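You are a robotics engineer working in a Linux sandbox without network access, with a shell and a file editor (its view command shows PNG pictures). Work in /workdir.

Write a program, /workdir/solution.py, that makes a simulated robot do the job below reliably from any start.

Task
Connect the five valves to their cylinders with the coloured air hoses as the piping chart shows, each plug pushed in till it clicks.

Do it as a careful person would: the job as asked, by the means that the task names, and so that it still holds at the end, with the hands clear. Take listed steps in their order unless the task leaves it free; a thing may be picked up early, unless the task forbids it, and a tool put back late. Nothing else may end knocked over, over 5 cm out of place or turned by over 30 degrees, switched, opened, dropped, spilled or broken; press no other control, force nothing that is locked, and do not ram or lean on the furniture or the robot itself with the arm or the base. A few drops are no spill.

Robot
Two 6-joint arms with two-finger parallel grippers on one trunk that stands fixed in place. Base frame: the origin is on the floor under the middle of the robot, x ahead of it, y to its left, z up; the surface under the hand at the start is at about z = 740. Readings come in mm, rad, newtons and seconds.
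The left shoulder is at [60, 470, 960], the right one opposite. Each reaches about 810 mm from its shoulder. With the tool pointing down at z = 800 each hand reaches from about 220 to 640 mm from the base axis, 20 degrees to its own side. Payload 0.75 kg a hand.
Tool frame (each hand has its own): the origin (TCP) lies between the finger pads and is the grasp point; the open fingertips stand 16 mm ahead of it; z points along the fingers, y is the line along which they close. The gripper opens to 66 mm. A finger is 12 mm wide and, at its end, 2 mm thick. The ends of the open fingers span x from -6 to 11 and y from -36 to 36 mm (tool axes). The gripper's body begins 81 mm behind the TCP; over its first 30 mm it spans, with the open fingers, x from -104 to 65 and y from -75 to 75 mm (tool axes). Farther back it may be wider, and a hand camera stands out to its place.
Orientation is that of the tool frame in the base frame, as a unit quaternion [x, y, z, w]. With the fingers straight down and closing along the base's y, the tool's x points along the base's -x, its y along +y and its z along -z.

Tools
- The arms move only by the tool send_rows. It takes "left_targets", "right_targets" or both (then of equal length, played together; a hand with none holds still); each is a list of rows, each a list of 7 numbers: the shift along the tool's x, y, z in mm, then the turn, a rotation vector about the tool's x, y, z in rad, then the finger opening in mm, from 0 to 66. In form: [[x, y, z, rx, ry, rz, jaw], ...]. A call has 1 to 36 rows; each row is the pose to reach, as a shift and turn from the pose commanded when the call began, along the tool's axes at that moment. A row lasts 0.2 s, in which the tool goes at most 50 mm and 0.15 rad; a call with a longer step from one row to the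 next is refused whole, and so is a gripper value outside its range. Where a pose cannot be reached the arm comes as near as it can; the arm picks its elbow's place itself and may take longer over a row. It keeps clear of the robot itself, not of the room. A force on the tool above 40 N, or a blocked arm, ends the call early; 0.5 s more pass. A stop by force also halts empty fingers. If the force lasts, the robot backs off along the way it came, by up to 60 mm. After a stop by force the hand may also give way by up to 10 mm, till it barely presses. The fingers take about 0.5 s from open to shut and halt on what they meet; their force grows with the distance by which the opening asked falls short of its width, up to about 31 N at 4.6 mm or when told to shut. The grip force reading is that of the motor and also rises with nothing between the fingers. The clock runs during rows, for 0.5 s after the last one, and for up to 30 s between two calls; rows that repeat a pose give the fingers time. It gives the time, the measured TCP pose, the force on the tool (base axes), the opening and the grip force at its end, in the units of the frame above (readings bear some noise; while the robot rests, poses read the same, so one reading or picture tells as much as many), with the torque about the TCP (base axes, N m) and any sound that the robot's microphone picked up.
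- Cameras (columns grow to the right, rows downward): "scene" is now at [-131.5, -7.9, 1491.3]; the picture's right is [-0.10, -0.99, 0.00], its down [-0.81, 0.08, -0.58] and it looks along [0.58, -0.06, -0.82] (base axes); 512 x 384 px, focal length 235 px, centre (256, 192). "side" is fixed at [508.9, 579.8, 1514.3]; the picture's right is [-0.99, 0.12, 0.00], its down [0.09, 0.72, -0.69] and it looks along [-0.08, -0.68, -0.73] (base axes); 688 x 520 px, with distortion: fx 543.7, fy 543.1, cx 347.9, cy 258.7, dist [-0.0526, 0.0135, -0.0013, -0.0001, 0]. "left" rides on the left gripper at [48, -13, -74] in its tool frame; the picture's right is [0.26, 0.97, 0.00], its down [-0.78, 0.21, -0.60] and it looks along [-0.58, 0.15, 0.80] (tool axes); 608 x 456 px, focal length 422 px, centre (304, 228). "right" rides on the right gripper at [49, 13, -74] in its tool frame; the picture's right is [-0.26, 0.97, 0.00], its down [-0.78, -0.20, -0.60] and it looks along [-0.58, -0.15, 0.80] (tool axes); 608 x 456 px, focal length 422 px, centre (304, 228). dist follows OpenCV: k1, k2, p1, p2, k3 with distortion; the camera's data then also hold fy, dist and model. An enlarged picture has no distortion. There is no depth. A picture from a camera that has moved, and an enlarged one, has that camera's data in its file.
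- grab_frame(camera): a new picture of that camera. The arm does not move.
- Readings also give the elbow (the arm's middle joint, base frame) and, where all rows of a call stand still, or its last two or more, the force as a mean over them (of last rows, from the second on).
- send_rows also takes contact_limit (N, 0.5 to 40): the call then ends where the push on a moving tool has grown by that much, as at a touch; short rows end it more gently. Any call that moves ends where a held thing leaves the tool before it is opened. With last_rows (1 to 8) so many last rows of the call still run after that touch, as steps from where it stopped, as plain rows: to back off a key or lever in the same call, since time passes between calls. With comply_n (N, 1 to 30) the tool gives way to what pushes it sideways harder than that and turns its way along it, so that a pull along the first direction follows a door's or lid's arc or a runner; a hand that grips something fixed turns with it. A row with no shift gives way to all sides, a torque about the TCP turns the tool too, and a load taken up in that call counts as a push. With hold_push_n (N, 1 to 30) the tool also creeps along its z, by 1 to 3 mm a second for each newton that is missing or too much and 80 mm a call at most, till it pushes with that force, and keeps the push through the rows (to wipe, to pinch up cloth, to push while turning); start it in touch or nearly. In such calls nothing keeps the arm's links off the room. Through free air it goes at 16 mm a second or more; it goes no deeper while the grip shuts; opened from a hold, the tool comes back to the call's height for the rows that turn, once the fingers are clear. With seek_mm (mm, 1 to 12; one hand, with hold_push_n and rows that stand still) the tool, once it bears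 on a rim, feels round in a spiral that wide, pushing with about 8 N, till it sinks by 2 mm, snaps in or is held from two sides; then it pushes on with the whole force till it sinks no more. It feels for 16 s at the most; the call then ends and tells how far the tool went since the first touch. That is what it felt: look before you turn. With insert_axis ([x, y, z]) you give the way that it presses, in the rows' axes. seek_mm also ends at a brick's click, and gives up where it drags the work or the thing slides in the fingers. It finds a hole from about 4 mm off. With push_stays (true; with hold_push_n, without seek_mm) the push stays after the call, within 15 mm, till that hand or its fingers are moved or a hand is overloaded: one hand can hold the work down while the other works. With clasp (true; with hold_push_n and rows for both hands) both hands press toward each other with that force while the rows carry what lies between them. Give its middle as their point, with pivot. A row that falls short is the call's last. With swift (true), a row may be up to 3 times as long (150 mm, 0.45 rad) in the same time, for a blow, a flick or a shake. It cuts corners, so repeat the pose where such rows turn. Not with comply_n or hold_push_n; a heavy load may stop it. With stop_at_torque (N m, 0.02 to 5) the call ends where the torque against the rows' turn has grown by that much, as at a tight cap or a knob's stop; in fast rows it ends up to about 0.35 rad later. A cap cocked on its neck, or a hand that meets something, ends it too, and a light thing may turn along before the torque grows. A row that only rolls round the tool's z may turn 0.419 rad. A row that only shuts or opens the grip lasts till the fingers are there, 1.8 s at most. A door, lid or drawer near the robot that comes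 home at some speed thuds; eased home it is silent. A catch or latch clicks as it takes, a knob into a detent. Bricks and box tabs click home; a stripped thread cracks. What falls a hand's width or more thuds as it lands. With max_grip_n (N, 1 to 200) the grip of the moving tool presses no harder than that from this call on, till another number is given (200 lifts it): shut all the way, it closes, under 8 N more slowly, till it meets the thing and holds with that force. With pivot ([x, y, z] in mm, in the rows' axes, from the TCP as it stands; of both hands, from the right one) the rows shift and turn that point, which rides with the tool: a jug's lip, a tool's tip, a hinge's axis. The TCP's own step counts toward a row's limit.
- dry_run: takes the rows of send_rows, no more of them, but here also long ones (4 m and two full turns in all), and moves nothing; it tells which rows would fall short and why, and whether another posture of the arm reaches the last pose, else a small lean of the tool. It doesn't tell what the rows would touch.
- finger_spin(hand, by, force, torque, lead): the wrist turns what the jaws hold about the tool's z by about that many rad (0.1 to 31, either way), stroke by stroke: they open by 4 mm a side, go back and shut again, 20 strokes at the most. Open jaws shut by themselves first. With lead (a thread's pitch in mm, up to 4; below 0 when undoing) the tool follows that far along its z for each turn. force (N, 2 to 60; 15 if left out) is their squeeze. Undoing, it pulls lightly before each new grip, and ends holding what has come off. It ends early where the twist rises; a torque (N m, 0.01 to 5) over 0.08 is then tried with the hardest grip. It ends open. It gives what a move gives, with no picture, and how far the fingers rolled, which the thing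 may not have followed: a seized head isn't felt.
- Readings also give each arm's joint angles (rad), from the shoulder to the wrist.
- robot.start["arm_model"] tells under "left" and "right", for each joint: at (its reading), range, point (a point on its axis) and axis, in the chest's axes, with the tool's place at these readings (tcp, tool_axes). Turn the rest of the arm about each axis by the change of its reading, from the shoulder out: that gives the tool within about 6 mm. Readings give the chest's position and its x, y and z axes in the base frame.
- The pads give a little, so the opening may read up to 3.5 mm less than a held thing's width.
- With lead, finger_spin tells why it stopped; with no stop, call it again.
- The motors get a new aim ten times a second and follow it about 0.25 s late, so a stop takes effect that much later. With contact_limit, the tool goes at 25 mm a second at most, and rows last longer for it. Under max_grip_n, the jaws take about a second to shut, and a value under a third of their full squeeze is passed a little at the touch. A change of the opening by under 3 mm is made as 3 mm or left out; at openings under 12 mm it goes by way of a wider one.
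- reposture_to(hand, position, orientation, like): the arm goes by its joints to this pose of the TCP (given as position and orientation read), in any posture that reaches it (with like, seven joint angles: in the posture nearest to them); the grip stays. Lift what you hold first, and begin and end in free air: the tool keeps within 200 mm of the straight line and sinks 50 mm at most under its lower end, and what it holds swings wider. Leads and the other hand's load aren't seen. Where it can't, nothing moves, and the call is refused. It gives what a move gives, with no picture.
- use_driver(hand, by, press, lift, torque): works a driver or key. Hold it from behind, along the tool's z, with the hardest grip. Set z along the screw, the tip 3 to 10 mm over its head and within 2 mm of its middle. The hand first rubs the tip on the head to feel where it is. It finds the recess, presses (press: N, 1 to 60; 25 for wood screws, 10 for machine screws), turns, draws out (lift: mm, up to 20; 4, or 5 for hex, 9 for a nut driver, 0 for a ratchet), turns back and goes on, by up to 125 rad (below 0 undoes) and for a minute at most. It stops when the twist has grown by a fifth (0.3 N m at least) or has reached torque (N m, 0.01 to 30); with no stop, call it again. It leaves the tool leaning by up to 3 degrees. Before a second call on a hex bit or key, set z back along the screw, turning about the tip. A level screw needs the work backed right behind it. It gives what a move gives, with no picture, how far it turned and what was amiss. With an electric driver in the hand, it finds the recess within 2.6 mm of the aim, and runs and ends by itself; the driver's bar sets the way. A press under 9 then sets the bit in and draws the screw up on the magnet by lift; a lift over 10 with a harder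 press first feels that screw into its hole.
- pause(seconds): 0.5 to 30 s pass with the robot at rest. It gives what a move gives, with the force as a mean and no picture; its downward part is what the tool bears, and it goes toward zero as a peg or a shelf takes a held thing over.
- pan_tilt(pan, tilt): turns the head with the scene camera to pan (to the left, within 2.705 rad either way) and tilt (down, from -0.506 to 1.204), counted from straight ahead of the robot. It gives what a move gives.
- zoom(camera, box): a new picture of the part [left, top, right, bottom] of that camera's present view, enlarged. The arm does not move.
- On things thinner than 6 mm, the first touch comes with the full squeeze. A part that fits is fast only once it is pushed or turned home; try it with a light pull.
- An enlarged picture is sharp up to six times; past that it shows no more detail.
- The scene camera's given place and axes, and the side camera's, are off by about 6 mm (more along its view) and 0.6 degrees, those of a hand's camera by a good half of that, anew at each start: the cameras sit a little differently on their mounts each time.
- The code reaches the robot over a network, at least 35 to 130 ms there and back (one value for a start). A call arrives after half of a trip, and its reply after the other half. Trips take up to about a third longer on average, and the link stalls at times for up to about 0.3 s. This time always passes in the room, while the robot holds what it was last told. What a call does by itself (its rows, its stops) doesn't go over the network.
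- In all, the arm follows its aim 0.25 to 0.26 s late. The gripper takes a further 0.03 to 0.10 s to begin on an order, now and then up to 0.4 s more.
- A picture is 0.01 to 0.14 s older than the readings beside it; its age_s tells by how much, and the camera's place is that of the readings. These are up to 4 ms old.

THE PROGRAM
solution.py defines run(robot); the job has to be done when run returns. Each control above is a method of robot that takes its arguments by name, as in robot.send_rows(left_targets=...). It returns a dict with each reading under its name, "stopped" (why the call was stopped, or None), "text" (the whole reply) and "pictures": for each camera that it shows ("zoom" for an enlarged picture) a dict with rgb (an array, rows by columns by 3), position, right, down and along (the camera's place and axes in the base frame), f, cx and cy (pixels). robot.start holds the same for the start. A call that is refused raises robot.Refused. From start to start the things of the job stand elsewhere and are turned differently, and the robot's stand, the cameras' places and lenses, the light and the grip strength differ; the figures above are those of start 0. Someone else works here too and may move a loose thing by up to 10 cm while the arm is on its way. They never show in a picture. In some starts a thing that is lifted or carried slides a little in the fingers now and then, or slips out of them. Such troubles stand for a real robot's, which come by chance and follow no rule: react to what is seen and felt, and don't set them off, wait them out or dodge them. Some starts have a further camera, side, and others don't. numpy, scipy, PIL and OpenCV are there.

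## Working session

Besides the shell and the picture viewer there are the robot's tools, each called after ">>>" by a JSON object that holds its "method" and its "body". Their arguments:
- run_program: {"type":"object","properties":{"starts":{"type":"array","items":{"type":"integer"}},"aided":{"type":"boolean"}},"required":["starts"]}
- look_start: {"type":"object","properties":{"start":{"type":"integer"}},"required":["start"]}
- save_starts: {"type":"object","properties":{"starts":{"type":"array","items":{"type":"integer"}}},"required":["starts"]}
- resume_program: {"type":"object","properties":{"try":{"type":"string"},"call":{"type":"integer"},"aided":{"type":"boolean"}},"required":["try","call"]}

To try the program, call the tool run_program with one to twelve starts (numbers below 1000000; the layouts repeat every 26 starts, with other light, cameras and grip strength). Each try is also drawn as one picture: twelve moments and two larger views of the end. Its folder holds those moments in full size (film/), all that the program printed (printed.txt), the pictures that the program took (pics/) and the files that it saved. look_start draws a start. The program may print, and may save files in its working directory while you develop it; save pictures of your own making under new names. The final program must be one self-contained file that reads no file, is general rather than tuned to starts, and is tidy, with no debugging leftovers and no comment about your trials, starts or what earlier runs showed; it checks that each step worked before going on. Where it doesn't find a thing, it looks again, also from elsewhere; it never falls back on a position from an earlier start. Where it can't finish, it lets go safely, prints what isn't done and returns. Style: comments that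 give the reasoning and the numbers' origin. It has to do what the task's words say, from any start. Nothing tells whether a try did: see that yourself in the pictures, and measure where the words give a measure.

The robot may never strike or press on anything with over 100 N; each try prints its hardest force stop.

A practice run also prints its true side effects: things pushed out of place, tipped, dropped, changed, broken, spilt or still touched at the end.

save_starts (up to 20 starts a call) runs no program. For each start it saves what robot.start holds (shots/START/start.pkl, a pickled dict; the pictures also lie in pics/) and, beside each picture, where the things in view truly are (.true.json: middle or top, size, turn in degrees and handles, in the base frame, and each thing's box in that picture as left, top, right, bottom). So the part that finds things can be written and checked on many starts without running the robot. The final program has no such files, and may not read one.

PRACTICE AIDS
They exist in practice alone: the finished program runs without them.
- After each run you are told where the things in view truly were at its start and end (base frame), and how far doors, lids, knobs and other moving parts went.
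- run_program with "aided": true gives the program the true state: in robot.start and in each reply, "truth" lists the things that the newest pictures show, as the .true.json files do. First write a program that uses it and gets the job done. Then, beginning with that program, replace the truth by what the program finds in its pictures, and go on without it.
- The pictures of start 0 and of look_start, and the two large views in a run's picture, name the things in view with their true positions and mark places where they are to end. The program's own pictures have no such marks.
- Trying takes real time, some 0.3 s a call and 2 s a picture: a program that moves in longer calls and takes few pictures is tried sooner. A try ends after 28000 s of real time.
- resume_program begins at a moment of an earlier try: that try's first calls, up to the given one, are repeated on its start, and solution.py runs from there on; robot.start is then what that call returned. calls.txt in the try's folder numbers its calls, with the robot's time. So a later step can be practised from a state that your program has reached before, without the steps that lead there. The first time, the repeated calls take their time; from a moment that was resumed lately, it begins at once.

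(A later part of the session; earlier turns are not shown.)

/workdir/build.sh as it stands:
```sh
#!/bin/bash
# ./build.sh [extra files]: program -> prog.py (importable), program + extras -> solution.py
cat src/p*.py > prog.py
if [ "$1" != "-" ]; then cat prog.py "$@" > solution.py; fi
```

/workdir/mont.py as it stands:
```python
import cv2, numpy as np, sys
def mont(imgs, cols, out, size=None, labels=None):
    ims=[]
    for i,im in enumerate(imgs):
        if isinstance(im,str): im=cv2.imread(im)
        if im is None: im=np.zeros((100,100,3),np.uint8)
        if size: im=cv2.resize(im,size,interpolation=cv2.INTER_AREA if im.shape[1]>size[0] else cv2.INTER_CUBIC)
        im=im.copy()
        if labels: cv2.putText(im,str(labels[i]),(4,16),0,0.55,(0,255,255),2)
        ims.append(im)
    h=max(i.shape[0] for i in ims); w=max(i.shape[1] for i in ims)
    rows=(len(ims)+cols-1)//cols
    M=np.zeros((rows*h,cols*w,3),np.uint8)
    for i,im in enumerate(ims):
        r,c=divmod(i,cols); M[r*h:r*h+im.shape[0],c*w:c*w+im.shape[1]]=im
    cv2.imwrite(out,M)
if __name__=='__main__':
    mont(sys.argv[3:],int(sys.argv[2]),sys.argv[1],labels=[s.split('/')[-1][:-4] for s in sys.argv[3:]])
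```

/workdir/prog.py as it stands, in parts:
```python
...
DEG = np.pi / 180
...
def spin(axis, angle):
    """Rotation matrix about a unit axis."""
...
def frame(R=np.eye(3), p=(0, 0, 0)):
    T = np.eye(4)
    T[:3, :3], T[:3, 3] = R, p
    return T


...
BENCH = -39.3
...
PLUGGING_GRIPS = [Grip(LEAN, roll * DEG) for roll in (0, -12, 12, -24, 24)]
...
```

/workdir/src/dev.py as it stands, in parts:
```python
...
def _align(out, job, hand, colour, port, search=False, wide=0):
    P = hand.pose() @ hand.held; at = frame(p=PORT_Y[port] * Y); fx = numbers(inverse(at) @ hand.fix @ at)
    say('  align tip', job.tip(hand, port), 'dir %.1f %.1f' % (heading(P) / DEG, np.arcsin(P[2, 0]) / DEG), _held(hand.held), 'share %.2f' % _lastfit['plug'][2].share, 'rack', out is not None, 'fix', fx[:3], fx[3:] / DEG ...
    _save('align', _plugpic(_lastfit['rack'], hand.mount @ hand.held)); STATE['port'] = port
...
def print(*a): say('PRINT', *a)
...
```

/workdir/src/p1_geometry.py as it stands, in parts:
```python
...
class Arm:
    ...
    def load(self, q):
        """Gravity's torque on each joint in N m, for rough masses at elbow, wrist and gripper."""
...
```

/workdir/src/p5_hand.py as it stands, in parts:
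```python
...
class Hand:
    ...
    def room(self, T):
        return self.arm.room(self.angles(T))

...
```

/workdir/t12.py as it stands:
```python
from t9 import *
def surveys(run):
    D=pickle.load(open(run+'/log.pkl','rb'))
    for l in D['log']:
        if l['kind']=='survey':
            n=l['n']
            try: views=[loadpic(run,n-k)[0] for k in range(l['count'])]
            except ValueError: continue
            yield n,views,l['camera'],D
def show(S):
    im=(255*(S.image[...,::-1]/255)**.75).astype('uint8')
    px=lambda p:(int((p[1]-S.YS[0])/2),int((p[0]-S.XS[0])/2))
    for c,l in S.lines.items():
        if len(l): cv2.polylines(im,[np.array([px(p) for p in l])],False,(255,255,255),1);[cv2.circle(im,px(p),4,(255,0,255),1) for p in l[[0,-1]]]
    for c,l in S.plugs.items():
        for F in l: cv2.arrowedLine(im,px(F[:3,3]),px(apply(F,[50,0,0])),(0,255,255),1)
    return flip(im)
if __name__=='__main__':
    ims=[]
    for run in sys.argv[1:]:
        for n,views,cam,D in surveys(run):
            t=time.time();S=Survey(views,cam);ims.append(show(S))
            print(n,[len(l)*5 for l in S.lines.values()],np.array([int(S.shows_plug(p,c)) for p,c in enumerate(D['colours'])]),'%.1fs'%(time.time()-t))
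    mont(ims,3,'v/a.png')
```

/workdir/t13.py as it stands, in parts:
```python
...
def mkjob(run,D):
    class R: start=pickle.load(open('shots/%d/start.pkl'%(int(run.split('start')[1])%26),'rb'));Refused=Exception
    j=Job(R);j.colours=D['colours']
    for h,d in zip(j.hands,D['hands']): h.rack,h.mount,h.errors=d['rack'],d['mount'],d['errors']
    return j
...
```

View /workdir/v/a.png

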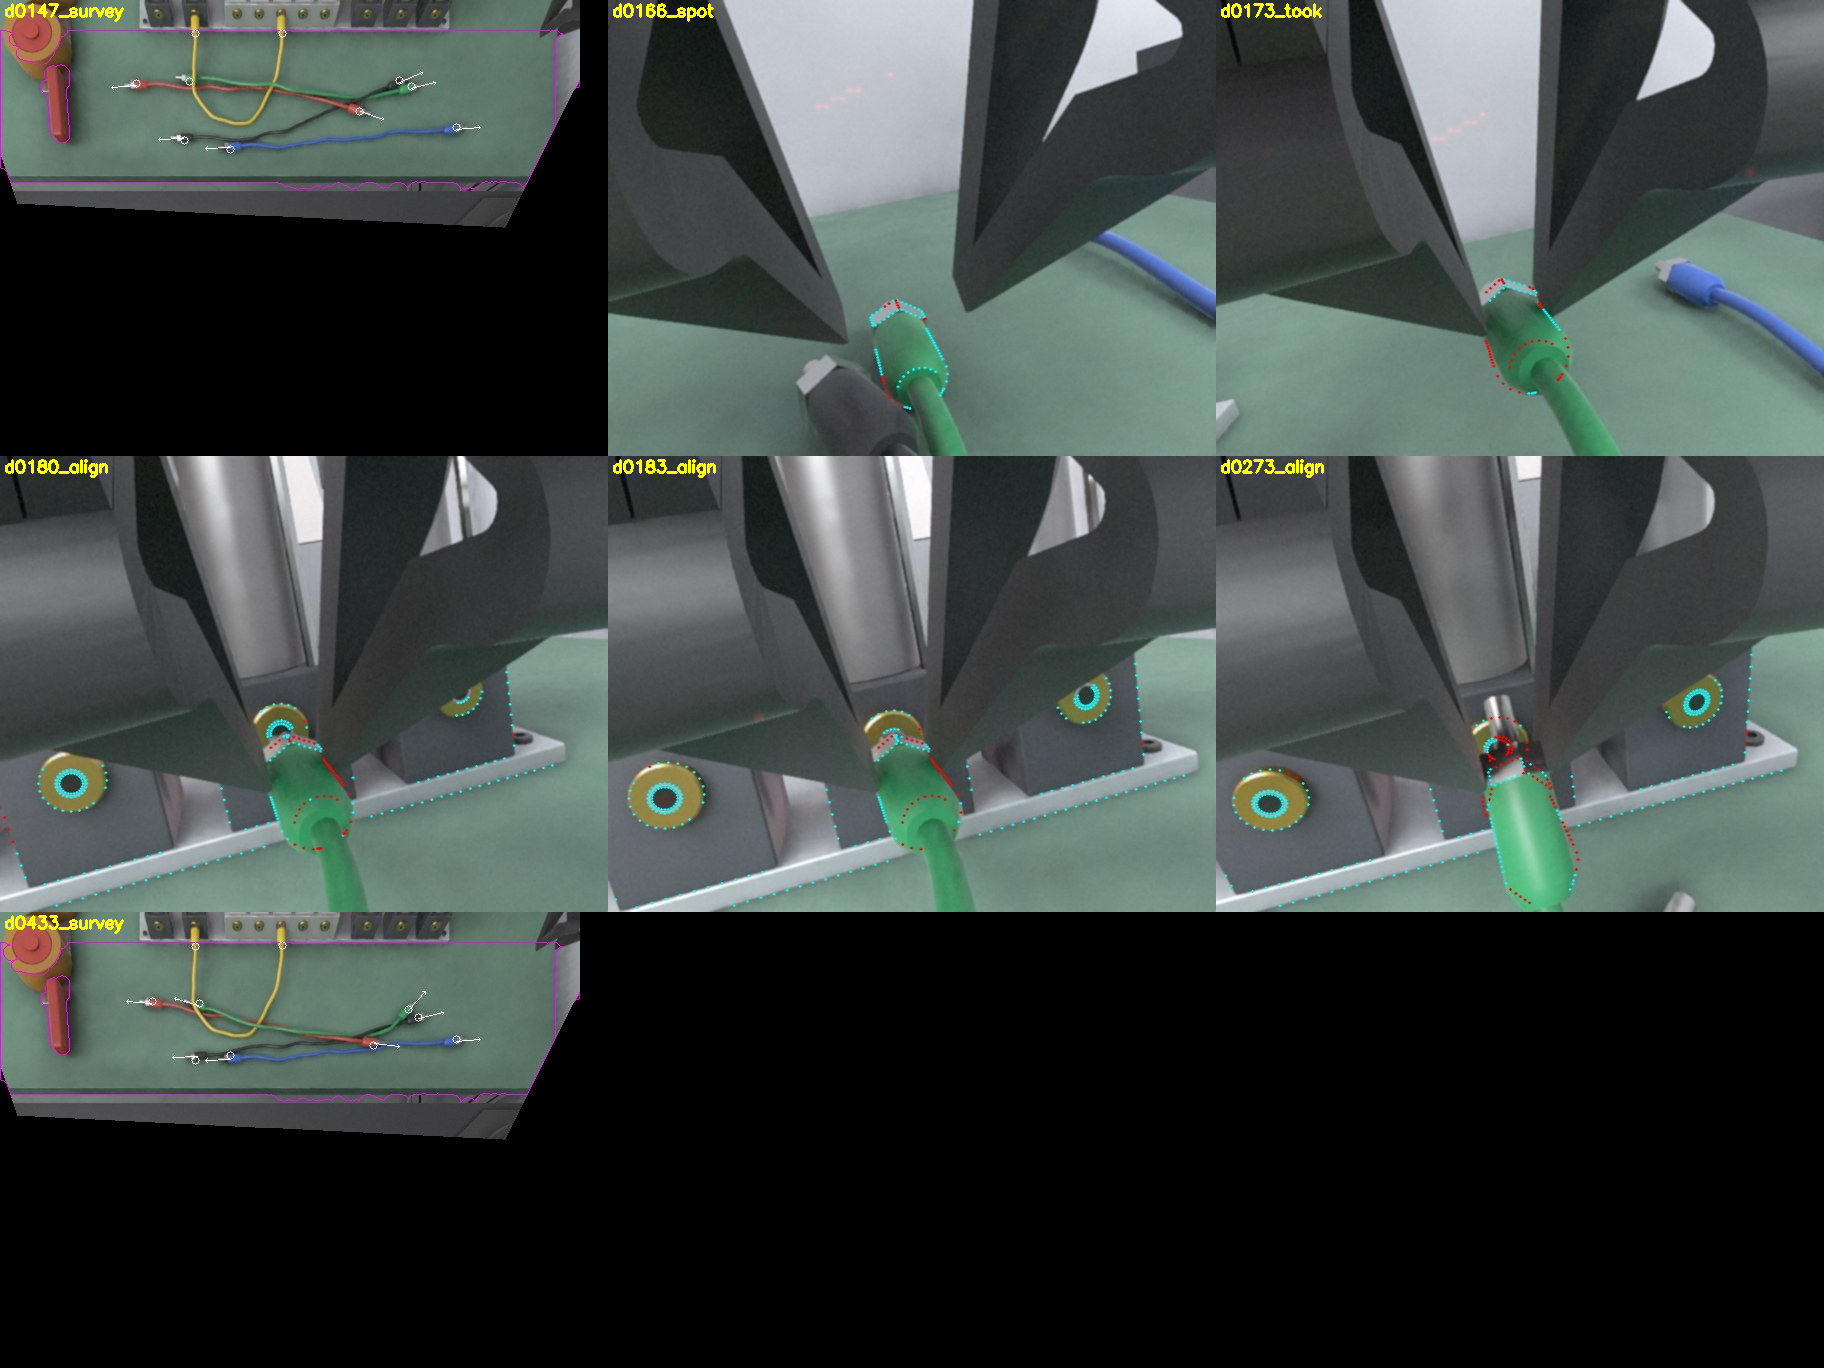

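```bash
cd /workdir && grep -l "held thing left" runs/0[12]*/dev.txt; grep -B8 -A3 "held thing left" runs/0[12]*/dev.txt | cut -c1-170 | head -16; for f in runs/022_start{0,2,3,4,7,8,9,10,11}; do awk -v f=$f '/TAKE/{t=$4" "$5} /took gap/{g=$0} /felt/{print f, t, $0}' $f/dev.txt; done | awk '{print $NF, $0}' | sort -n | head -16 | cut -c1-130
```

```text
runs/022_start12/dev.txt
runs/022_start12/dev.txt-[1739 2344s]      tip [-11.5  -2.2 -11.4] dir -0.5 0.3 f  F [ 5.2 -8.2 -5.5] lag [  4 -30   2   1   3   6]
runs/022_start12/dev.txt-[1740 2345s]      tip [-60.9   1.4   2.3] dir -0.1 0.0 f  F [ 5.1 -7.9 -6.3] lag [  6 -24  -2   7   8   3]
runs/022_start12/dev.txt-[1741 2345s]     search share 0.39 x [-4.   0.4  1.3] [-2.   1.4  0. ]
runs/022_start12/dev.txt-[1741 2345s] PRINT Setback with the red hose for LANE 1: the plug does not show in the fingers
runs/022_start12/dev.txt-[1742 2347s]      tip [-61.3   1.6   2.6] dir 0.1 0.2 f  F [ 3.4 -4.  -3.9] lag [ -2 -15  -7   2  -1  -9]
runs/022_start12/dev.txt-[1743 2348s]      tip [-61.4   1.7   2.7] dir 0.1 0.2 f  F [ 2.5 -3.6 -3.1] lag [ -2 -15  -8   1  -1  -3]
runs/022_start12/dev.txt-[1743 2348s] LAY [-120.   236.6  -31.3] yaw 0 pitch 0.0
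runs/022_start12/dev.txt-[1748 2361s] STOPPED stopped in row 8 (left hand): the force on the tool passed its limit at 40 N (the readings are from after the stop); the com
runs/022_start12/dev.txt:[1749 2363s] STOPPED stopped in row 6 (left hand): the held thing left the tool; the commanded pose is now the measured one
runs/022_start12/dev.txt-[1749 2363s] heard: thud
runs/022_start12/dev.txt-[1753 2365s] TAKE left yellow LANE 2 [-26.9 254.  -31.3] yaw -150 pitch 0.0 lean 40 roll -18 back  crowd 0.00
runs/022_start12/dev.txt-[1755 2371s]     search share 0.62 x [-3.8  0.5  1.1] [-8.6 -2.7 14.1]
0.41 runs/022_start9 right red [306 424s]  felt held [ 3.6 -0.  11.4] lean 40.3 skew 0.4 share 0.41
0.45 runs/022_start3 right green [173 242s]  felt held [11.7 -0.  12.2] lean 44.5 skew 0.5 share 0.45
0.48 runs/022_start4 right green [351 456s]  felt held [ 8.7  0.4 11.6] lean 47.4 skew -0.5 share 0.48
0.50 runs/022_start9 right black [262 368s]  felt held [ 8.2 -0.3  7.4] lean 46.6 skew -0.1 share 0.50
0.51 runs/022_start7 left yellow [108 173s]  felt held [ 1.4 -0.3 13.7] lean 39.0 skew 0.2 share 0.51
0.51 runs/022_start9 left black [181 258s]  felt held [6.8 0.2 7.2] lean 42.4 skew -0.0 share 0.51
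0.64 runs/022_start3 right black [668 808s]  felt held [ 4.6 -0.1  7.9] lean 43.2 skew -0.4 share 0.64
0.68 runs/022_start0 right black [410 555s]  felt held [ 7.8 -0.2  5.8] lean 42.8 skew 0.3 share 0.68
0.69 runs/022_start0 left red [330 444s]  felt held [4.6 0.  9.2] lean 39.6 skew -0.3 share 0.69
0.70 runs/022_start11 right red [140 192s]  felt held [3.3 0.1 9.3] lean 39.4 skew -0.8 share 0.70
0.71 runs/022_start11 right black [498 625s]  felt held [6.  0.  7.6] lean 40.2 skew -0.5 share 0.71
0.71 runs/022_start11 right green [318 398s]  felt held [3.  0.1 9.2] lean 40.2 skew -0.4 share 0.71
0.72 runs/022_start10 right black [430 575s]  felt held [ 6.3 -0.   7.7] lean 41.6 skew -0.1 share 0.72
0.72 runs/022_start10 right black [472 636s]  felt held [6.2 0.  8.1] lean 42.7 skew 0.3 share 0.72
0.74 runs/022_start2 right green [223 302s]  felt held [ 3.8 -0.1  9.8] lean 40.1 skew -0.3 share 0.74
0.74 runs/022_start2 right green [288 398s]  felt held [ 5.4  0.1 11.9] lean 40.0 skew -0.9 share 0.74
```

```bash
cd /workdir && cat > t15.py <<'EOF'
from t13 import *
run=sys.argv[1];a,b=map(int,sys.argv[2:4]);D=pickle.load(open(run+'/log.pkl','rb'))
for l in D['log']:
    if l['kind']=='move' and a<=l['n']<=b:
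        T=l['pose'];print(l['n'],l['side'],T[:3,3].round(0),'z',T[:3,2].round(2),'x',T[:3,0].round(2),'q',l['q'].round(2),'gap',l['gap'],'F',l['F'])
EOF
python3 t15.py runs/022_start11 576 590; sed -n 579,588p runs/022_start11/calls.txt; python3 t15.py runs/022_start5 846 860;  python3 t15.py runs/022_start8 352 366; cat src/p1_geometry.py | sed -n 70,161p
```

```text
576 right [-252. -166.  -20.] z [-0.26  0.02 -0.96] x [ 0.96 -0.08 -0.26] q [ 0.74  0.53  1.94  0.32  0.9  -2.4 ] gap 27.4 F [1.3, -0.2, 2.4]
577 right [-253. -166.  -22.] z [-0.27  0.02 -0.96] x [ 0.96 -0.08 -0.27] q [ 0.74  0.54  1.94  0.32  0.89 -2.4 ] gap 27.0 F [-5.9, -5.4, 9.7]
578 right [-252. -165.  -22.] z [-0.27  0.02 -0.96] x [ 0.96 -0.08 -0.27] q [ 0.74  0.54  1.94  0.32  0.89 -2.4 ] gap 3.0 F [-4.2, -4.0, 10.8]
579 right [-252. -167.   19.] z [-0.27  0.02 -0.96] x [ 0.96 -0.09 -0.27] q [ 0.73  0.44  1.93  0.3   1.   -2.37] gap 3.0 F [0.5, -0.2, -6.7]
580 right [-208. -175.   10.] z [-0.04  0.26 -0.96] x [ 0.16 -0.95 -0.26] q [ 0.62  0.38  2.09  0.49  0.62 -1.36] gap 3.0 F [-3.1, -1.0, 2.8]
581 right [-206. -177.  -21.] z [-0.05  0.25 -0.97] x [ 0.15 -0.95 -0.26] q [ 0.61  0.46  2.08  0.54  0.56 -1.42] gap 3.0 F [-5.6, -3.5, 5.1]
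582 right [-205. -178.  -21.] z [-0.05  0.25 -0.97] x [ 0.14 -0.96 -0.26] q [ 0.61  0.46  2.08  0.54  0.56 -1.41] gap 27.4 F [-4.9, -2.3, 3.4]
583 right [-213. -179.   22.] z [-0.04  0.25 -0.97] x [ 0.14 -0.96 -0.26] q [ 0.62  0.33  2.11  0.46  0.65 -1.3 ] gap 27.4 F [6.3, 4.5, -5.8]
590 right [ -90. -398.   36.] z [ 0.57  0.34 -0.75] x [-0.46 -0.63 -0.63] q [-0.12  0.28  2.38  1.96  0.45 -2.66] gap 39.5 F [1.8, 1.0, 3.1]
579 734.8 s send_rows
580 739.9 s send_rows
581 741.0 s send_rows
582 742.5 s send_rows
583 743.9 s send_rows
584 745.9 s send_rows
585 748.3 s send_rows
586 749.8 s reposture_to
587 749.8 s zoom
588 750.0 s zoom
846 right [-238.   68.  -21.] z [-0.   -0.01 -1.  ] x [ 0.97 -0.25  0.  ] q [ 1.07  0.83  1.3   0.06  1.01 -1.81] gap 27.0 F [-4.8, -8.0, 2.6]
847 right [-238.   69.  -24.] z [-0. -0. -1.] x [ 0.97 -0.25  0.  ] q [ 1.07  0.83  1.3   0.06  1.   -1.81] gap 26.8 F [-4.7, -7.8, 5.5]
848 right [-238.   69.  -24.] z [ 0. -0. -1.] x [ 0.97 -0.25  0.  ] q [ 1.07  0.83  1.3   0.06  1.   -1.8 ] gap 2.6 F [-0.5, -3.9, 8.0]
849 right [-238.   68.   13.] z [-0.   -0.01 -1.  ] x [ 0.97 -0.25 -0.  ] q [ 1.07  0.77  1.29  0.06  1.09 -1.81] gap 2.5 F [2.6, 1.8, -5.7]
850 right [-177.  -13.   12.] z [ 0.01  0.01 -1.  ] x [ 0.12 -0.99 -0.01] q [ 0.87  0.65  1.52  0.07  0.95 -0.81] gap 2.5 F [0.7, 1.3, 2.6]
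851 right [-174.  -18.  -22.] z [ 0. -0. -1.] x [ 0.11 -0.99  0.  ] q [ 0.86  0.72  1.52  0.06  0.89 -0.8 ] gap 2.5 F [-5.3, -6.2, 2.6]
852 right [-173.  -17.  -23.] z [ 0.01  0.   -1.  ] x [ 0.11 -0.99  0.  ] q [ 0.86  0.72  1.52  0.06  0.89 -0.8 ] gap 26.6 F [-4.1, -4.2, 3.9]
853 right [-185.  -19.   17.] z [-0. -0. -1.] x [ 0.1  -0.99  0.  ] q [ 0.88  0.62  1.55  0.06  0.96 -0.78] gap 26.6 F [4.4, 6.1, -4.6]
860 right [-339.    4.   44.] z [-0.08 -0.05 -1.  ] x [ 0.88 -0.48 -0.05] q [ 1.18  0.47  1.74  0.14  1.01 -1.49] gap 40.1 F [0.8, 1.7, 2.7]
352 right [-118.  -16.  -24.] z [ 0.01  0.02 -1.  ] x [-0.86 -0.52 -0.02] q [0.92 0.84 1.29 0.06 0.98 0.37] gap 27.5 F [1.6, 1.5, 9.1]
353 right [-115.  -18.  -24.] z [ 0.01  0.02 -1.  ] x [-0.86 -0.52 -0.02] q [0.91 0.83 1.29 0.05 0.97 0.37] gap 4.7 F [4.0, 2.3, 10.7]
354 right [-118.  -17.   16.] z [ 0.01  0.02 -1.  ] x [-0.85 -0.52 -0.02] q [0.92 0.76 1.29 0.05 1.06 0.37] gap 4.7 F [0.8, 1.1, -5.6]
356 right [-124.  -63.   43.] z [ 0.09  0.1  -0.99] x [-0.87 -0.47 -0.13] q [0.88 0.53 1.63 0.04 0.83 0.38] gap 4.7 F [5.1, 2.3, -2.4]
357 right [-124.  -63.   43.] z [ 0.09  0.1  -0.99] x [-0.87 -0.47 -0.13] q [0.88 0.53 1.63 0.04 0.83 0.38] gap 4.7 F [3.6, 3.6, -2.4]
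358 right [-127.  -63.    5.] z [-0. -0. -1.] x [-0.88 -0.48  0.  ] q [0.88 0.67 1.51 0.05 0.95 0.37] gap 4.7 F [5.1, 5.6, 2.2]
359 right [-124.  -61.  -18.] z [ 0.01  0.01 -1.  ] x [-0.88 -0.48 -0.01] q [0.88 0.72 1.51 0.06 0.88 0.38] gap 4.7 F [9.7, 11.0, 5.1]
360 right [-125.  -59.  -18.] z [ 0.01  0.02 -1.  ] x [-0.88 -0.48 -0.01] q [0.88 0.72 1.51 0.06 0.88 0.38] gap 22.7 F [9.2, 12.0, 3.9]
361 right [-132.  -57.   26.] z [ 0.02  0.02 -1.  ] x [-0.88 -0.48 -0.02] q [0.89 0.62 1.52 0.06 0.96 0.39] gap 23.2 F [17.6, 19.7, -7.0]
363 right [-153.  -58.  154.] z [ 0.03  0.02 -1.  ] x [-0.88 -0.47 -0.03] q [0.93 0.39 1.45 0.04 1.25 0.44] gap 27.4 F [1.6, 1.0, -5.1]
    return np.r_[T[:3, 3], Rotation.from_matrix(T[:3, :3]).as_rotvec()]


def shifted(T, by):
    return frame(T[:3, :3], T[:3, 3] + by)


def between(A, B, share):
    """The pose part of the way from A to B: straight, and turning evenly."""
    return A @ nudge(share * numbers(inverse(A) @ B))


def heading(T):
    return np.arctan2(T[1, 0], T[0, 0])


def spread(shift, turn):
    """Covariance of a nudge from standard deviations in mm and degrees."""
    return np.diag(np.r_[np.broadcast_to(shift, 3), np.broadcast_to(turn, 3) * DEG] ** 2)


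class Arm:
    """Kinematics of one arm as its motors see it, in the base frame."""

    JOINTS = [0, 1, 3, 4, 5, 6]  # the readings hold a seventh angle that never moves

    def __init__(self, start, side):
        model = start['arm_model'][side]
        chest = frame(np.array(start['chest axes'], float).T, start['chest position'])
        pick = lambda name: np.array(model[name], float)[self.JOINTS]
        self.at, self.range = pick('at'), pick('range')
        self.points = apply(chest, pick('point'))
        self.axes = np.array([unit(chest[:3, :3] @ a) for a in pick('axis')])
        self.tool = chest @ frame(nearest_rotation(np.array(model['tool_axes']).T), model['tcp'])
        self.wrist = apply(inverse(self.tool), self.points[4])

    def chain(self, q):
        """The tool's pose, and a point and the direction of each joint's axis."""
        R, t, points, axes = np.eye(3), np.zeros(3), [], []
        for axis, point, angle in zip(self.axes, self.points, q - self.at):
            points.append(R @ point + t)
            axes.append(R @ axis)
            turn = spin(axis, angle)
            t, R = t + R @ (point - turn @ point), R @ turn
        return frame(R, t) @ self.tool, np.array(points), np.array(axes)

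    def pose(self, q):
        return self.chain(q)[0]

    def jacobian(self, q, at):
        """Shift of a point on the tool (rows 0-2) and turn (rows 3-5) per radian of each joint."""
        _, points, axes = self.chain(q)
        return np.vstack([np.cross(axes, at - points).T, axes.T])

    def load(self, q):
        """Gravity's torque on each joint in N m, for rough masses at elbow, wrist and gripper."""
        T, points, axes = self.chain(q)
        weights = ((2, points[2], 7.), (3, points[4], 7.), (6, apply(T, [-10, 0, -120]), 8.))
        torque = np.zeros(6)
        for carriers, place, newtons in weights:
            torque[:carriers] += (np.cross(place - points, -newtons * Z) * axes).sum(1)[:carriers]
        return torque / 1000

    def angles(self, T):
        """Joint angles for a tool pose, elbow up and wrist bent down; None beyond the arm's length."""
        a, at = self.axes, self.at
        shoulder, elbow, wrist = self.points[[1, 2, 4]]
        goal = apply(T, self.wrist) - shoulder
        upper, fore = elbow - shoulder, wrist - elbow
        bend = (goal @ goal - upper @ upper - fore @ fore) / (2 * np.sqrt((upper @ upper) * (fore @ fore)))
        if abs(bend) > 1:
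            return None
        d = np.zeros(6)
        d[0] = angle_about(a[0], wrist - shoulder, goal)
        bent = angle_about(a[2], upper, fore)
        d[2] = np.sign(bent) * np.arccos(bend) - bent
        R0, R2 = spin(a[0], d[0]), spin(a[2], d[2])
        d[1] = angle_about(a[1], upper + R2 @ fore, R0.T @ goal)
        rest = (R0 @ spin(a[1], d[1]) @ R2).T @ T[:3, :3] @ self.tool[:3, :3].T
        along = rest @ a[5]
        tip, tipped = np.arccos(np.clip(a[3] @ along, -1, 1)), angle_about(a[4], a[3], a[5])
        d[4] = max(wrap(at[4] + k * tip - tipped) for k in (1, -1)) - at[4]
        R4 = spin(a[4], d[4])
        d[3] = angle_about(a[3], R4 @ a[5], along)
        d[5] = angle_about(a[5], a[4], (spin(a[3], d[3]) @ R4).T @ rest @ a[4])
        return wrap(at + d)

    def room(self, q):
        """Radians to the nearest joint limit, or to the straight wrist at which the arm sticks."""
        if q is None:
            return -1.
        return min((q - self.range[:, 0]).min(), (self.range[:, 1] - q).min(), q[4] - .2)
```

```bash
cd /workdir && ./build.sh - && cat > t16.py <<'EOF'
from t13 import *
for run in ('runs/022_start0','runs/022_start8'):
  D=pickle.load(open(run+'/log.pkl','rb'));j=mkjob(run,D);g=PLUGGING_GRIPS[0]
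  h=j.hands[1];print(run,h.rack[:3,3],h.arm.range.round(2).tolist())
  ys=np.arange(300,-521,-80)
  for H in (470,300):
   for X0 in (-240,-130):
    for yaw,pitch in ((0,0),(0,30),(45,0),(90,0),(-45,0),(-90,0)):
        print(H,X0,'yaw',yaw,'pitch',pitch,' '.join('%5.2f'%h.room(frame(spin(Z,yaw*DEG)@spin(Y,-pitch*DEG),(X0,y,BENCH+H))@g.tool) for y in ys))
print(ys)
EOF
python3 t16.py
```

```text
runs/022_start0 [533.89 -25.96 779.3 ] [[-3.05, 3.05], [-1.82, 1.22], [0.03, 3.11], [-3.05, 3.05], [-1.83, 2.2], [-3.05, 3.05]]
470 -240 yaw 0 pitch 0 -1.00 -1.00 -1.00 -1.00  0.28  0.47  0.55  0.60  0.67  0.77  0.74
470 -240 yaw 0 pitch 30 -1.00 -1.00 -1.00  0.46  0.64  0.69  0.72  0.76  0.84  0.78  0.84
470 -240 yaw 45 pitch 0 -1.00 -1.00 -1.00  0.53  0.87  0.93  0.93  0.86  0.70  0.46  0.29
470 -240 yaw 90 pitch 0 -1.00 -1.00 -1.00  0.43  0.75  0.73  0.62  0.45  0.24  0.05 -0.10
470 -240 yaw -45 pitch 0 -1.00 -1.00 -1.00 -1.00 -1.00 -1.00  0.00  0.12  0.21  0.34  0.54
470 -240 yaw -90 pitch 0 -1.00 -1.00 -1.00 -1.00 -1.00 -1.00 -1.00 -0.35 -0.19 -0.06  0.11
470 -130 yaw 0 pitch 0 -1.00 -1.00 -1.00 -1.00 -1.00  0.55  0.69  0.79  0.87  0.92  0.91
470 -130 yaw 0 pitch 30 -1.00 -1.00 -1.00 -1.00  0.85  0.95  0.94  0.80  0.59  0.36  0.42
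470 -130 yaw 45 pitch 0 -1.00 -1.00 -1.00 -1.00  0.72  0.92  0.93  0.88  0.78  0.63  0.48
470 -130 yaw 90 pitch 0 -1.00 -1.00 -1.00 -1.00 -1.00  0.54  0.50  0.39  0.25  0.09 -0.07
470 -130 yaw -45 pitch 0 -1.00 -1.00 -1.00 -1.00 -1.00 -1.00 -0.01  0.24  0.39  0.53  0.68
470 -130 yaw -90 pitch 0 -1.00 -1.00 -1.00 -1.00 -1.00 -1.00 -1.00 -1.00 -0.21 -0.01  0.15
300 -240 yaw 0 pitch 0 -1.00 -1.00 -1.00  0.62  0.83  0.93  1.00  0.89  0.74  0.67  0.69
300 -240 yaw 0 pitch 30 -1.00 -1.00  0.12  0.63  0.82  0.86  0.83  0.59  0.40  0.29  0.32
300 -240 yaw 45 pitch 0 -1.00 -1.00  0.67  0.67  0.56  0.51  0.51  0.60  0.73  0.77  0.72
300 -240 yaw 90 pitch 0 -1.00 -1.00  0.67  0.73  0.72  0.78  0.92  0.88  0.67  0.50  0.37
300 -240 yaw -45 pitch 0 -1.00 -1.00 -1.00 -1.00  0.10  0.34  0.47  0.56  0.65  0.76  0.75
300 -240 yaw -90 pitch 0 -1.00 -1.00 -1.00 -1.00 -1.00 -0.21  0.05  0.19  0.30  0.41  0.55
300 -130 yaw 0 pitch 0 -1.00 -1.00 -1.00  0.41  0.80  0.93  0.82  0.71  0.60  0.52  0.54
300 -130 yaw 0 pitch 30 -1.00 -1.00 -1.00  0.55  0.82  0.89  0.79  0.65  0.41  0.02  0.16
300 -130 yaw 45 pitch 0 -1.00 -1.00  0.41  0.69  0.56  0.49  0.49  0.57  0.73  0.91  0.93
300 -130 yaw 90 pitch 0 -1.00 -1.00 -1.00  0.67  0.89  0.94  0.97  0.84  0.70  0.55  0.41
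300 -130 yaw -45 pitch 0 -1.00 -1.00 -1.00 -1.00 -1.00  0.38  0.56  0.70  0.83  0.98  0.85
300 -130 yaw -90 pitch 0 -1.00 -1.00 -1.00 -1.00 -1.00 -1.00 -0.06  0.17  0.32  0.46  0.60
runs/022_start8 [485.78 -34.97 779.3 ] [[-3.05, 3.05], [-1.82, 1.22], [0.03, 3.11], [-3.05, 3.05], [-1.83, 2.2], [-3.05, 3.05]]
470 -240 yaw 0 pitch 0 -1.00 -1.00 -1.00 -1.00  0.30  0.43  0.47  0.48  0.50  0.68  0.55
470 -240 yaw 0 pitch 30 -1.00 -1.00 -1.00  0.49  0.56  0.57  0.56  0.51  0.39 -0.18  0.29
470 -240 yaw 45 pitch 0 -1.00 -1.00 -1.00  0.76  0.88  0.92  0.90  0.84  0.62  0.29  0.14
470 -240 yaw 90 pitch 0 -1.00 -1.00 -1.00  0.80  0.86  0.81  0.67  0.45  0.19 -0.02 -0.16
470 -240 yaw -45 pitch 0 -1.00 -1.00 -1.00 -1.00 -1.00 -1.00 -0.02  0.06  0.11  0.20  0.45
470 -240 yaw -90 pitch 0 -1.00 -1.00 -1.00 -1.00 -1.00 -1.00 -0.54 -0.32 -0.20 -0.09  0.09
470 -130 yaw 0 pitch 0 -1.00 -1.00 -1.00 -1.00 -1.00  0.57  0.68  0.76  0.84  0.89  0.87
470 -130 yaw 0 pitch 30 -1.00 -1.00 -1.00  0.47  0.79  0.87  0.95  0.95  0.75  0.44  0.62
470 -130 yaw 45 pitch 0 -1.00 -1.00 -1.00  0.22  0.90  0.97  0.97  0.90  0.76  0.58  0.42
470 -130 yaw 90 pitch 0 -1.00 -1.00 -1.00 -1.00  0.67  0.67  0.59  0.44  0.27  0.11 -0.05
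470 -130 yaw -45 pitch 0 -1.00 -1.00 -1.00 -1.00 -1.00 -1.00  0.09  0.24  0.36  0.51  0.68
470 -130 yaw -90 pitch 0 -1.00 -1.00 -1.00 -1.00 -1.00 -1.00 -1.00 -0.33 -0.12  0.04  0.20
300 -240 yaw 0 pitch 0 -1.00 -1.00 -1.00  0.67  0.81  0.88  0.91  0.82  0.67  0.60  0.63
300 -240 yaw 0 pitch 30 -1.00 -1.00  0.28  0.68  0.74  0.76  0.76  0.56  0.37 -0.09  0.31
300 -240 yaw 45 pitch 0 -1.00 -1.00  0.77  0.66  0.58  0.54  0.56  0.65  0.64  0.67  0.56
300 -240 yaw 90 pitch 0 -1.00  0.40  0.70  0.61  0.61  0.69  0.86  0.83  0.61  0.43  0.33
300 -240 yaw -45 pitch 0 -1.00 -1.00 -1.00 -1.00  0.16  0.34  0.45  0.51  0.54  0.60  0.65
300 -240 yaw -90 pitch 0 -1.00 -1.00 -1.00 -1.00 -1.00 -0.08  0.11  0.22  0.30  0.38  0.52
300 -130 yaw 0 pitch 0 -1.00 -1.00 -1.00  0.61  0.92  0.95  0.85  0.76  0.65  0.57  0.61
300 -130 yaw 0 pitch 30 -1.00 -1.00  0.18  0.65  0.91  0.97  0.85  0.62  0.45 -0.03  0.34
300 -130 yaw 45 pitch 0 -1.00 -1.00  0.63  0.62  0.51  0.45  0.46  0.56  0.76  0.89  0.86
300 -130 yaw 90 pitch 0 -1.00 -1.00  0.57  0.79  0.78  0.84  0.96  0.88  0.71  0.56  0.43
300 -130 yaw -45 pitch 0 -1.00 -1.00 -1.00 -1.00  0.12  0.42  0.57  0.69  0.80  0.93  0.86
300 -130 yaw -90 pitch 0 -1.00 -1.00 -1.00 -1.00 -1.00 -1.00  0.07  0.24  0.37  0.50  0.64
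[ 300  220  140   60  -20 -100 -180 -260 -340 -420 -500]
```

View /workdir/start0/pics/000_side.png

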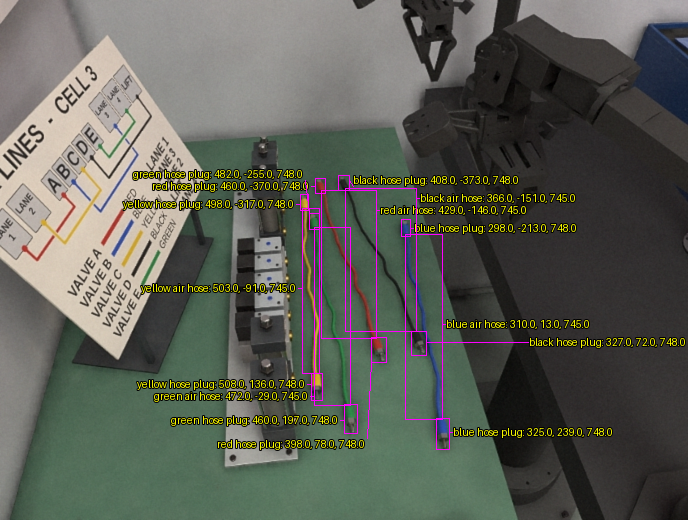

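```bash
cd /workdir && python3 - <<'EOF'
import cv2,glob
from mont import mont
ims=[];lab=[]
for r,n in ((4,351),(9,262),(7,108),(9,181),(3,668),(0,410)):
    fs=sorted(glob.glob(f'runs/022_start{r}/d*_align.jpg'));nx=[f for f in fs if int(f.split('/d')[1][:4])>n][:1]
    for f in [f'runs/022_start{r}/d{n:04d}_took.jpg']+nx:
        im=cv2.imread(f);ims.append(cv2.resize(im[180:420,190:430],None,fx=1.25,fy=1.25));lab.append(f[9:-4])
mont(ims,6,'v/a.png',labels=lab)
EOF
for a in "4 351" "9 262" "7 108" "9 181"; do set -- $a; awk -v n=$2 '{k=substr($1,2)+0} k>=n-1 && k<n+45' runs/022_start$1/dev.txt | grep -E "took|felt|align|push|SEATED" | cut -c1-120 | head -9; echo; done; sed -n 100,238p src/p3_models.py
```

```text
[350 456s]  took gap 14.4 held [ 9.8  0.  11.8] lean 41.0 skew -0.0
[351 456s]  felt held [ 8.7  0.4 11.6] lean 47.4 skew -0.5 share 0.48
[354 467s]   align tip [-62.    2.8   6.9] dir 0.2 0.3 held [ 8.6  0.4 11.6] lean 47.4 skew -0.6 share 0.48 rack True fi
[359 471s]   align tip [-18.3   0.2  -0.3] dir 0.5 -0.1 held [ 8.6  0.4 11.6] lean 47.2 skew -0.6 share 0.52 rack True f
[362 474s]   align tip [-7.4  0.2 -0.1] dir 0.6 -0.1 held [ 8.6  0.4 11.6] lean 47.1 skew -0.6 share 0.59 rack True fix 
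[373 486s]   push True f 17.0 depth 14.1 lag0 -92
[377 491s] SEATED
[391 512s]  took gap 13.3 held [6.5 0.  9.6] lean 41.0 skew 0.0
[392 512s]  felt held [ 7.9 -0.1  6.8] lean 41.9 skew -0.4 share 0.83

[261 368s]  took gap 13.8 held [ 7.5  0.  12.4] lean 41.5 skew -0.0
[262 368s]  felt held [ 8.2 -0.3  7.4] lean 46.6 skew -0.1 share 0.50
[264 375s]   align tip [-63.4  -3.1   1.4] dir 0.0 -0.0 held [ 8.1 -0.3  7.3] lean 46.6 skew -0.1 share 0.58 rack True f
[269 379s]   align tip [-18.3   0.3  -0.3] dir -0.3 -0.4 held [ 8.  -0.4  7.2] lean 46.9 skew -0.1 share 0.56 rack True 
[272 381s]   align tip [-7.5 -0.4 -0.9] dir -0.3 -0.5 held [ 8.  -0.5  7.2] lean 47.0 skew -0.1 share 0.65 rack True fix
[287 399s]   push True f 17.0 depth 18.0 lag0 -38
[291 404s] SEATED
[305 424s]  took gap 13.2 held [4.6 0.  9.1] lean 40.5 skew 0.0
[306 424s]  felt held [ 3.6 -0.  11.4] lean 40.3 skew 0.4 share 0.41

[107 173s]  took gap 13.3 held [ 8.6  0.  11. ] lean 41.2 skew 0.0
[108 173s]  felt held [ 1.4 -0.3 13.7] lean 39.0 skew 0.2 share 0.51
[111 183s]   align tip [-60.9  -0.7   7.2] dir 0.2 0.1 held [ 1.4 -0.3 13.8] lean 38.9 skew 0.2 share 0.43 rack True fix
[136 215s]  took gap 13.3 held [4. 0. 9.] lean 40.1 skew 0.0
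[137 215s]  felt held [ 3.7 -0.   9.8] lean 40.2 skew -0.5 share 0.92
[139 221s]   align tip [-59.8  -0.3   4.7] dir -0.2 -0.0 held [ 3.7 -0.   9.8] lean 40.4 skew -0.5 share 0.91 rack True 
[144 225s]   align tip [-17.7  -0.4  -1. ] dir 0.6 -0.2 held [ 3.7 -0.   9.8] lean 40.3 skew -0.5 share 0.84 rack True f
[147 227s]   align tip [-7.4  0.6 -0.4] dir 0.6 -0.4 held [ 3.7 -0.   9.8] lean 40.3 skew -0.5 share 0.86 rack True fix 

[180 258s]  took gap 13.2 held [ 5.5  0.  10.2] lean 41.0 skew 0.0
[181 258s]  felt held [6.8 0.2 7.2] lean 42.4 skew -0.0 share 0.51
[183 265s]   align tip [-60.9   2.4   3.1] dir 0.1 0.1 held [6.8 0.1 7.2] lean 42.5 skew 0.1 share 0.65 rack True fix [-
[188 269s]   align tip [-18.5  -0.5  -0.4] dir -0.3 -0.4 held [6.8 0.1 7.2] lean 42.5 skew 0.2 share 0.59 rack True fix 
[191 272s]   align tip [-7.9 -1.8 -0.9] dir -0.4 -0.6 held [6.8 0.  7.2] lean 42.5 skew 0.2 share 0.47 rack True fix [-0
[206 290s] SEATED
[220 312s]  took gap 13.5 held [3.9 0.  6.9] lean 40.7 skew 0.0
[221 312s]  felt held [3.9 0.  4.8] lean 41.1 skew 0.2 share 0.79
[224 323s]   align tip [-62.3   3.    7.9] dir 0.3 0.4 held [ 3.9 -0.1  4.8] lean 41.0 skew 0.4 share 0.86 rack True fix


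    flanks(SHOULDER + 1, SLEEVE, HEX_REAR - 2, SLEEVE, tint, .1, .08)
    flanks(REAR, REAR_RADIUS, SHOULDER, SLEEVE, tint, .15, .08)
    # The cone's wide rim is the outline where the cone faces the eye, else its narrow one.
    wall = CIRCLE @ eye - SLEEVE
    cone = wall - (SLEEVE - REAR_RADIUS) / (SHOULDER - REAR) * (eye[0] - SHOULDER)
    rim = (wall < 0) & (cone > 0)
    edges.add(SHOULDER * X + SLEEVE * CIRCLE[rim], around[rim], -CIRCLE[rim], tint, .1, .08)
    rim = (cone * (REAR - eye[0]) < 0) & (abs(CIRCLE @ toward) < .7)
    edges.add(REAR * X + REAR_RADIUS * CIRCLE[rim], around[rim], X, tint, .3, .08)
    rim = CIRCLE @ toward > .3 if eye[0] < REAR - aside else []
    edges.add(REAR * X + REAR_RADIUS * CIRCLE[rim], around[rim], X, ANY, .15, .06)
    corners = HEX_RADIUS * CIRCLE[::4]
    faces = CIRCLE[2::4] @ eye - SLEEVE > .1 * np.linalg.norm(eye)
    for i in range(6):
        a, b = corners[i], corners[(i + 1) % 6]
        if faces[i]:
            edges.line(a + HEX_REAR * X, b + HEX_REAR * X, -X, tint, .15, .08, pitch=1.3)
            edges.line(a + HEX_FRONT * X, b + HEX_FRONT * X, -X, ANY, .1, .06, pitch=1.3)
        if faces[i] or faces[i - 1]:
            edges.line(a + HEX_REAR * X, a + HEX_FRONT * X, np.cross(X, a) - a, ANY, .1, .06, pitch=1.6)
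    bare = HEX_FRONT + 1 + max(0, (HEX_FRONT - eye[0]) / aside) * 9
    if bare < TIP - 3:
        flanks(bare, NIPPLE, TIP - 1, NIPPLE, ANY, .2, .1)
    return edges.table()


def likeness(rgb, bench):
    """How much each pixel looks like each hose, 0 to 1, by colour ratios that the bench's green calibrates."""
    r, g, b = np.moveaxis(np.log((rgb + 10) / (np.float32(bench) + 10)), -1, 0)
    u, v = g - r, g - b
    # In (u, v) the bench is at 0, 0; grey -0.26, -0.14; red -1.2, -0.1; blue 0, -0.7;
    # yellow -0.4, 1; green 0.55, 0.3. Black is a grey half as bright as the bench.
    above = lambda value, low, high: np.clip((value - low) / (high - low), 0, 1)
    return {'red': above(u, -.5, -.8) * above(v, .45, .25),
            'blue': above(v, -.28, -.42) * above(u, -.3, -.15),
            'yellow': above(v, .4, .6) * above(abs(u + .4), .35, .22),
            'green': above(u, .15, .3) * above(v, -.05, .05),
            'black': above(g, -.25, -.45) * above(u, -.06, -.14) * above(u, -.5, -.4) * above(abs(v + .12), .22, .15)}


def find_plugs(view, T, like, places, yaws):
    """Lying plugs of one colour as (score, frame), best first, tried with the sleeve at each place and heading.

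    The colour counts for a plug on the sleeve and the hose's stub, and against it beside and ahead;
    a clear plug scores 1.4, the same plug taken back to front about 1.
    """
    uv = view.pixels(apply(T, places))
    places = places[(view.margin(uv) > 6) & (sample(like, uv) > .5)][:4000] if len(places) else places
    if not len(places):
        return []
    axis = np.c_[np.cos(yaws), np.sin(yaws), 0 * yaws]
    ray = places - inverse(T)[:3, 3]
    side = np.cross(axis, (ray / np.linalg.norm(ray, axis=1, keepdims=True))[:, None])
    sine = np.linalg.norm(side, axis=-1, keepdims=True)
    # Seen aslant, the sleeve's round ends cover this much more of its axis.
    side, overhang = side / sine, SLEEVE * np.sqrt(1 - np.minimum(sine, 1) ** 2) / sine

    def mean(alongs, acrosses):
        total = 0
        for along, across in itertools.product(alongs, acrosses):
            uv = view.pixels(apply(T, places[:, None] + along * axis + across * side))
            total = total + np.where(sample(view.hidden, uv) > 0, .5, sample(like, uv))
        return total / len(alongs) / len(acrosses)

    score = (mean((-8, -3, 3, 8), (-5, 0, 5)) - .6 * mean((-8, 0, 8), (-10, 10))
             - .5 * mean((13 + overhang, 17 + overhang), (-4, 0, 4)) - .4 * mean((-17 - overhang,), (-7, 7))
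             + .4 * mean((-17 - overhang, -23 - overhang), (0,)))
    plugs = []
    while score.max() > .5 and len(plugs) < 4:
        i, k = np.unravel_index(score.argmax(), score.shape)
        near = np.linalg.norm(places - places[i], axis=1) < 22
        rows, columns = np.nonzero((score > score[i, k] - .04) & near[:, None] & (axis @ axis[k] > .8))
        way = unit(axis[columns].mean(0))
        plugs.append((score[i, k], frame(spin(Z, np.arctan2(way[1], way[0])), places[rows].mean(0) - GRIP * way)))
        score[near] = 0
    return plugs


def fit_plug(view, colour, T, prior, search=True):
    """Fits a plug near T (plug to camera), after a search through all that the prior allows."""
    pose = lambda x: T @ nudge([*x[:3], 0, *x[4:]]) @ frame(spin(X, x[3]))
    fit = lambda x, reaches: Fit([view], lambda eye: plug_edges(eye, colour), pose, prior, reaches, x)
    if not search:
        return fit(None, [4, 3, 2, 2])
    doubt, firmness = np.sqrt(np.diag(prior)), np.linalg.inv(prior)
    ray, per_pixel = T[:3, :3].T @ unit(T[:3, 3]), T[2, 3] / view.f
    matcher = Matcher(view, int(3 * doubt[:3].max() / per_pixel * .7))
    moves = matcher.shifts @ T[:2, :3] * per_pixel

    def tries(deviation, step):
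        """Steps of a size that shifts the outline by 3 pixels when it is 100 mm from the camera."""
        step *= T[2, 3] / 100
        return np.arange(-round(2 * deviation / step), round(2 * deviation / step) + 1) * step

    starts = []
    for roll in np.arange(-30, 30, 10) * DEG:
        edges, found = plug_edges(inverse(pose([0, 0, 0, roll, 0, 0]))[:3, 3], colour), []
        for depth, pitch, yaw in itertools.product(tries(np.sqrt(ray @ prior[:3, :3] @ ray), 4),
                                                   tries(doubt[4], 3 * DEG), tries(doubt[5], 4 * DEG)):
            x = np.r_[depth * ray, roll, pitch, yaw]
            places = x[:3] + moves
            odd = ((places @ firmness[:3, :3]) * places).sum(-1) + x[3:] @ firmness[3:, 3:] @ x[3:]
            scores = matcher.scores(edges, pose(x)) - .004 * odd
            found.append((scores.max(), *places.reshape(-1, 3)[scores.argmax()], *x[3:]))
        starts.append(max(found))
    fits = [(score, fit(x, [3, 2, 2])) for score, *x in sorted(starts)[-3:]]
    return max(fits, key=lambda f: f[0] + f[1].share / 2)[1]


def find_hose(view, colour, T):
    """The frame on a bare hose that lies near the frame T (to camera), or None.

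    The camera looks along the hose, so only its heading and its place across are sought.
    """
    ground = view.pixels(apply(T, np.mgrid[-50:35:3, -45:46:3, -8:-7].reshape(3, -1).T))
    ground = ground[(view.margin(ground) > 1) & (sample(view.hidden, ground) == 0)]
    if len(ground) < 50:
        return None
    like = likeness(view.rgb, np.median(sample(view.rgb, ground), 0))[colour]
    like = np.where(view.hidden > 0, np.float32(.4), like)
    stretch = np.mgrid[-18:19:3, -2:3:2, -5:-4].reshape(3, -1).T  # 5 mm lower than a plug's axis
    tries = [frame(spin(Z, yaw), (GRIP, across, 0)) for yaw in np.arange(-30, 31, 3) * DEG for across in range(-24, 25)]
    scores = np.array([sample(like, view.pixels(apply(T @ F, stretch))).mean() - abs(F[1, 3]) / 400 for F in tries])
    if scores.max() < .55:
        return None
    F = np.mean([F for F, score in zip(tries, scores) if score > scores.max() - .04], 0)
    return T @ frame(spin(Z, heading(F)), F[:3, 3]) @ frame(p=-GRIP * X)


def box(xs, ys, zs):
    return np.array([xs, ys, zs], float).T


# What the rack fills, as boxes of lowest and highest corner.
RACK_BOXES = np.array([box((4, 80), (-335, 275), (-40, -31)), box((4, 80), (-108, 108), (-31, 60))]
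                      + [box(xs, (y - half, y + half), (-31, top - 25 * (name == 'LIFT')))
                         for port, (name, y) in enumerate(zip(PORTS, PORT_Y)) if port not in VALVES
                         for xs, half, top in (((4, 52), 23, 135), ((18, 38), 10, 165))])
```

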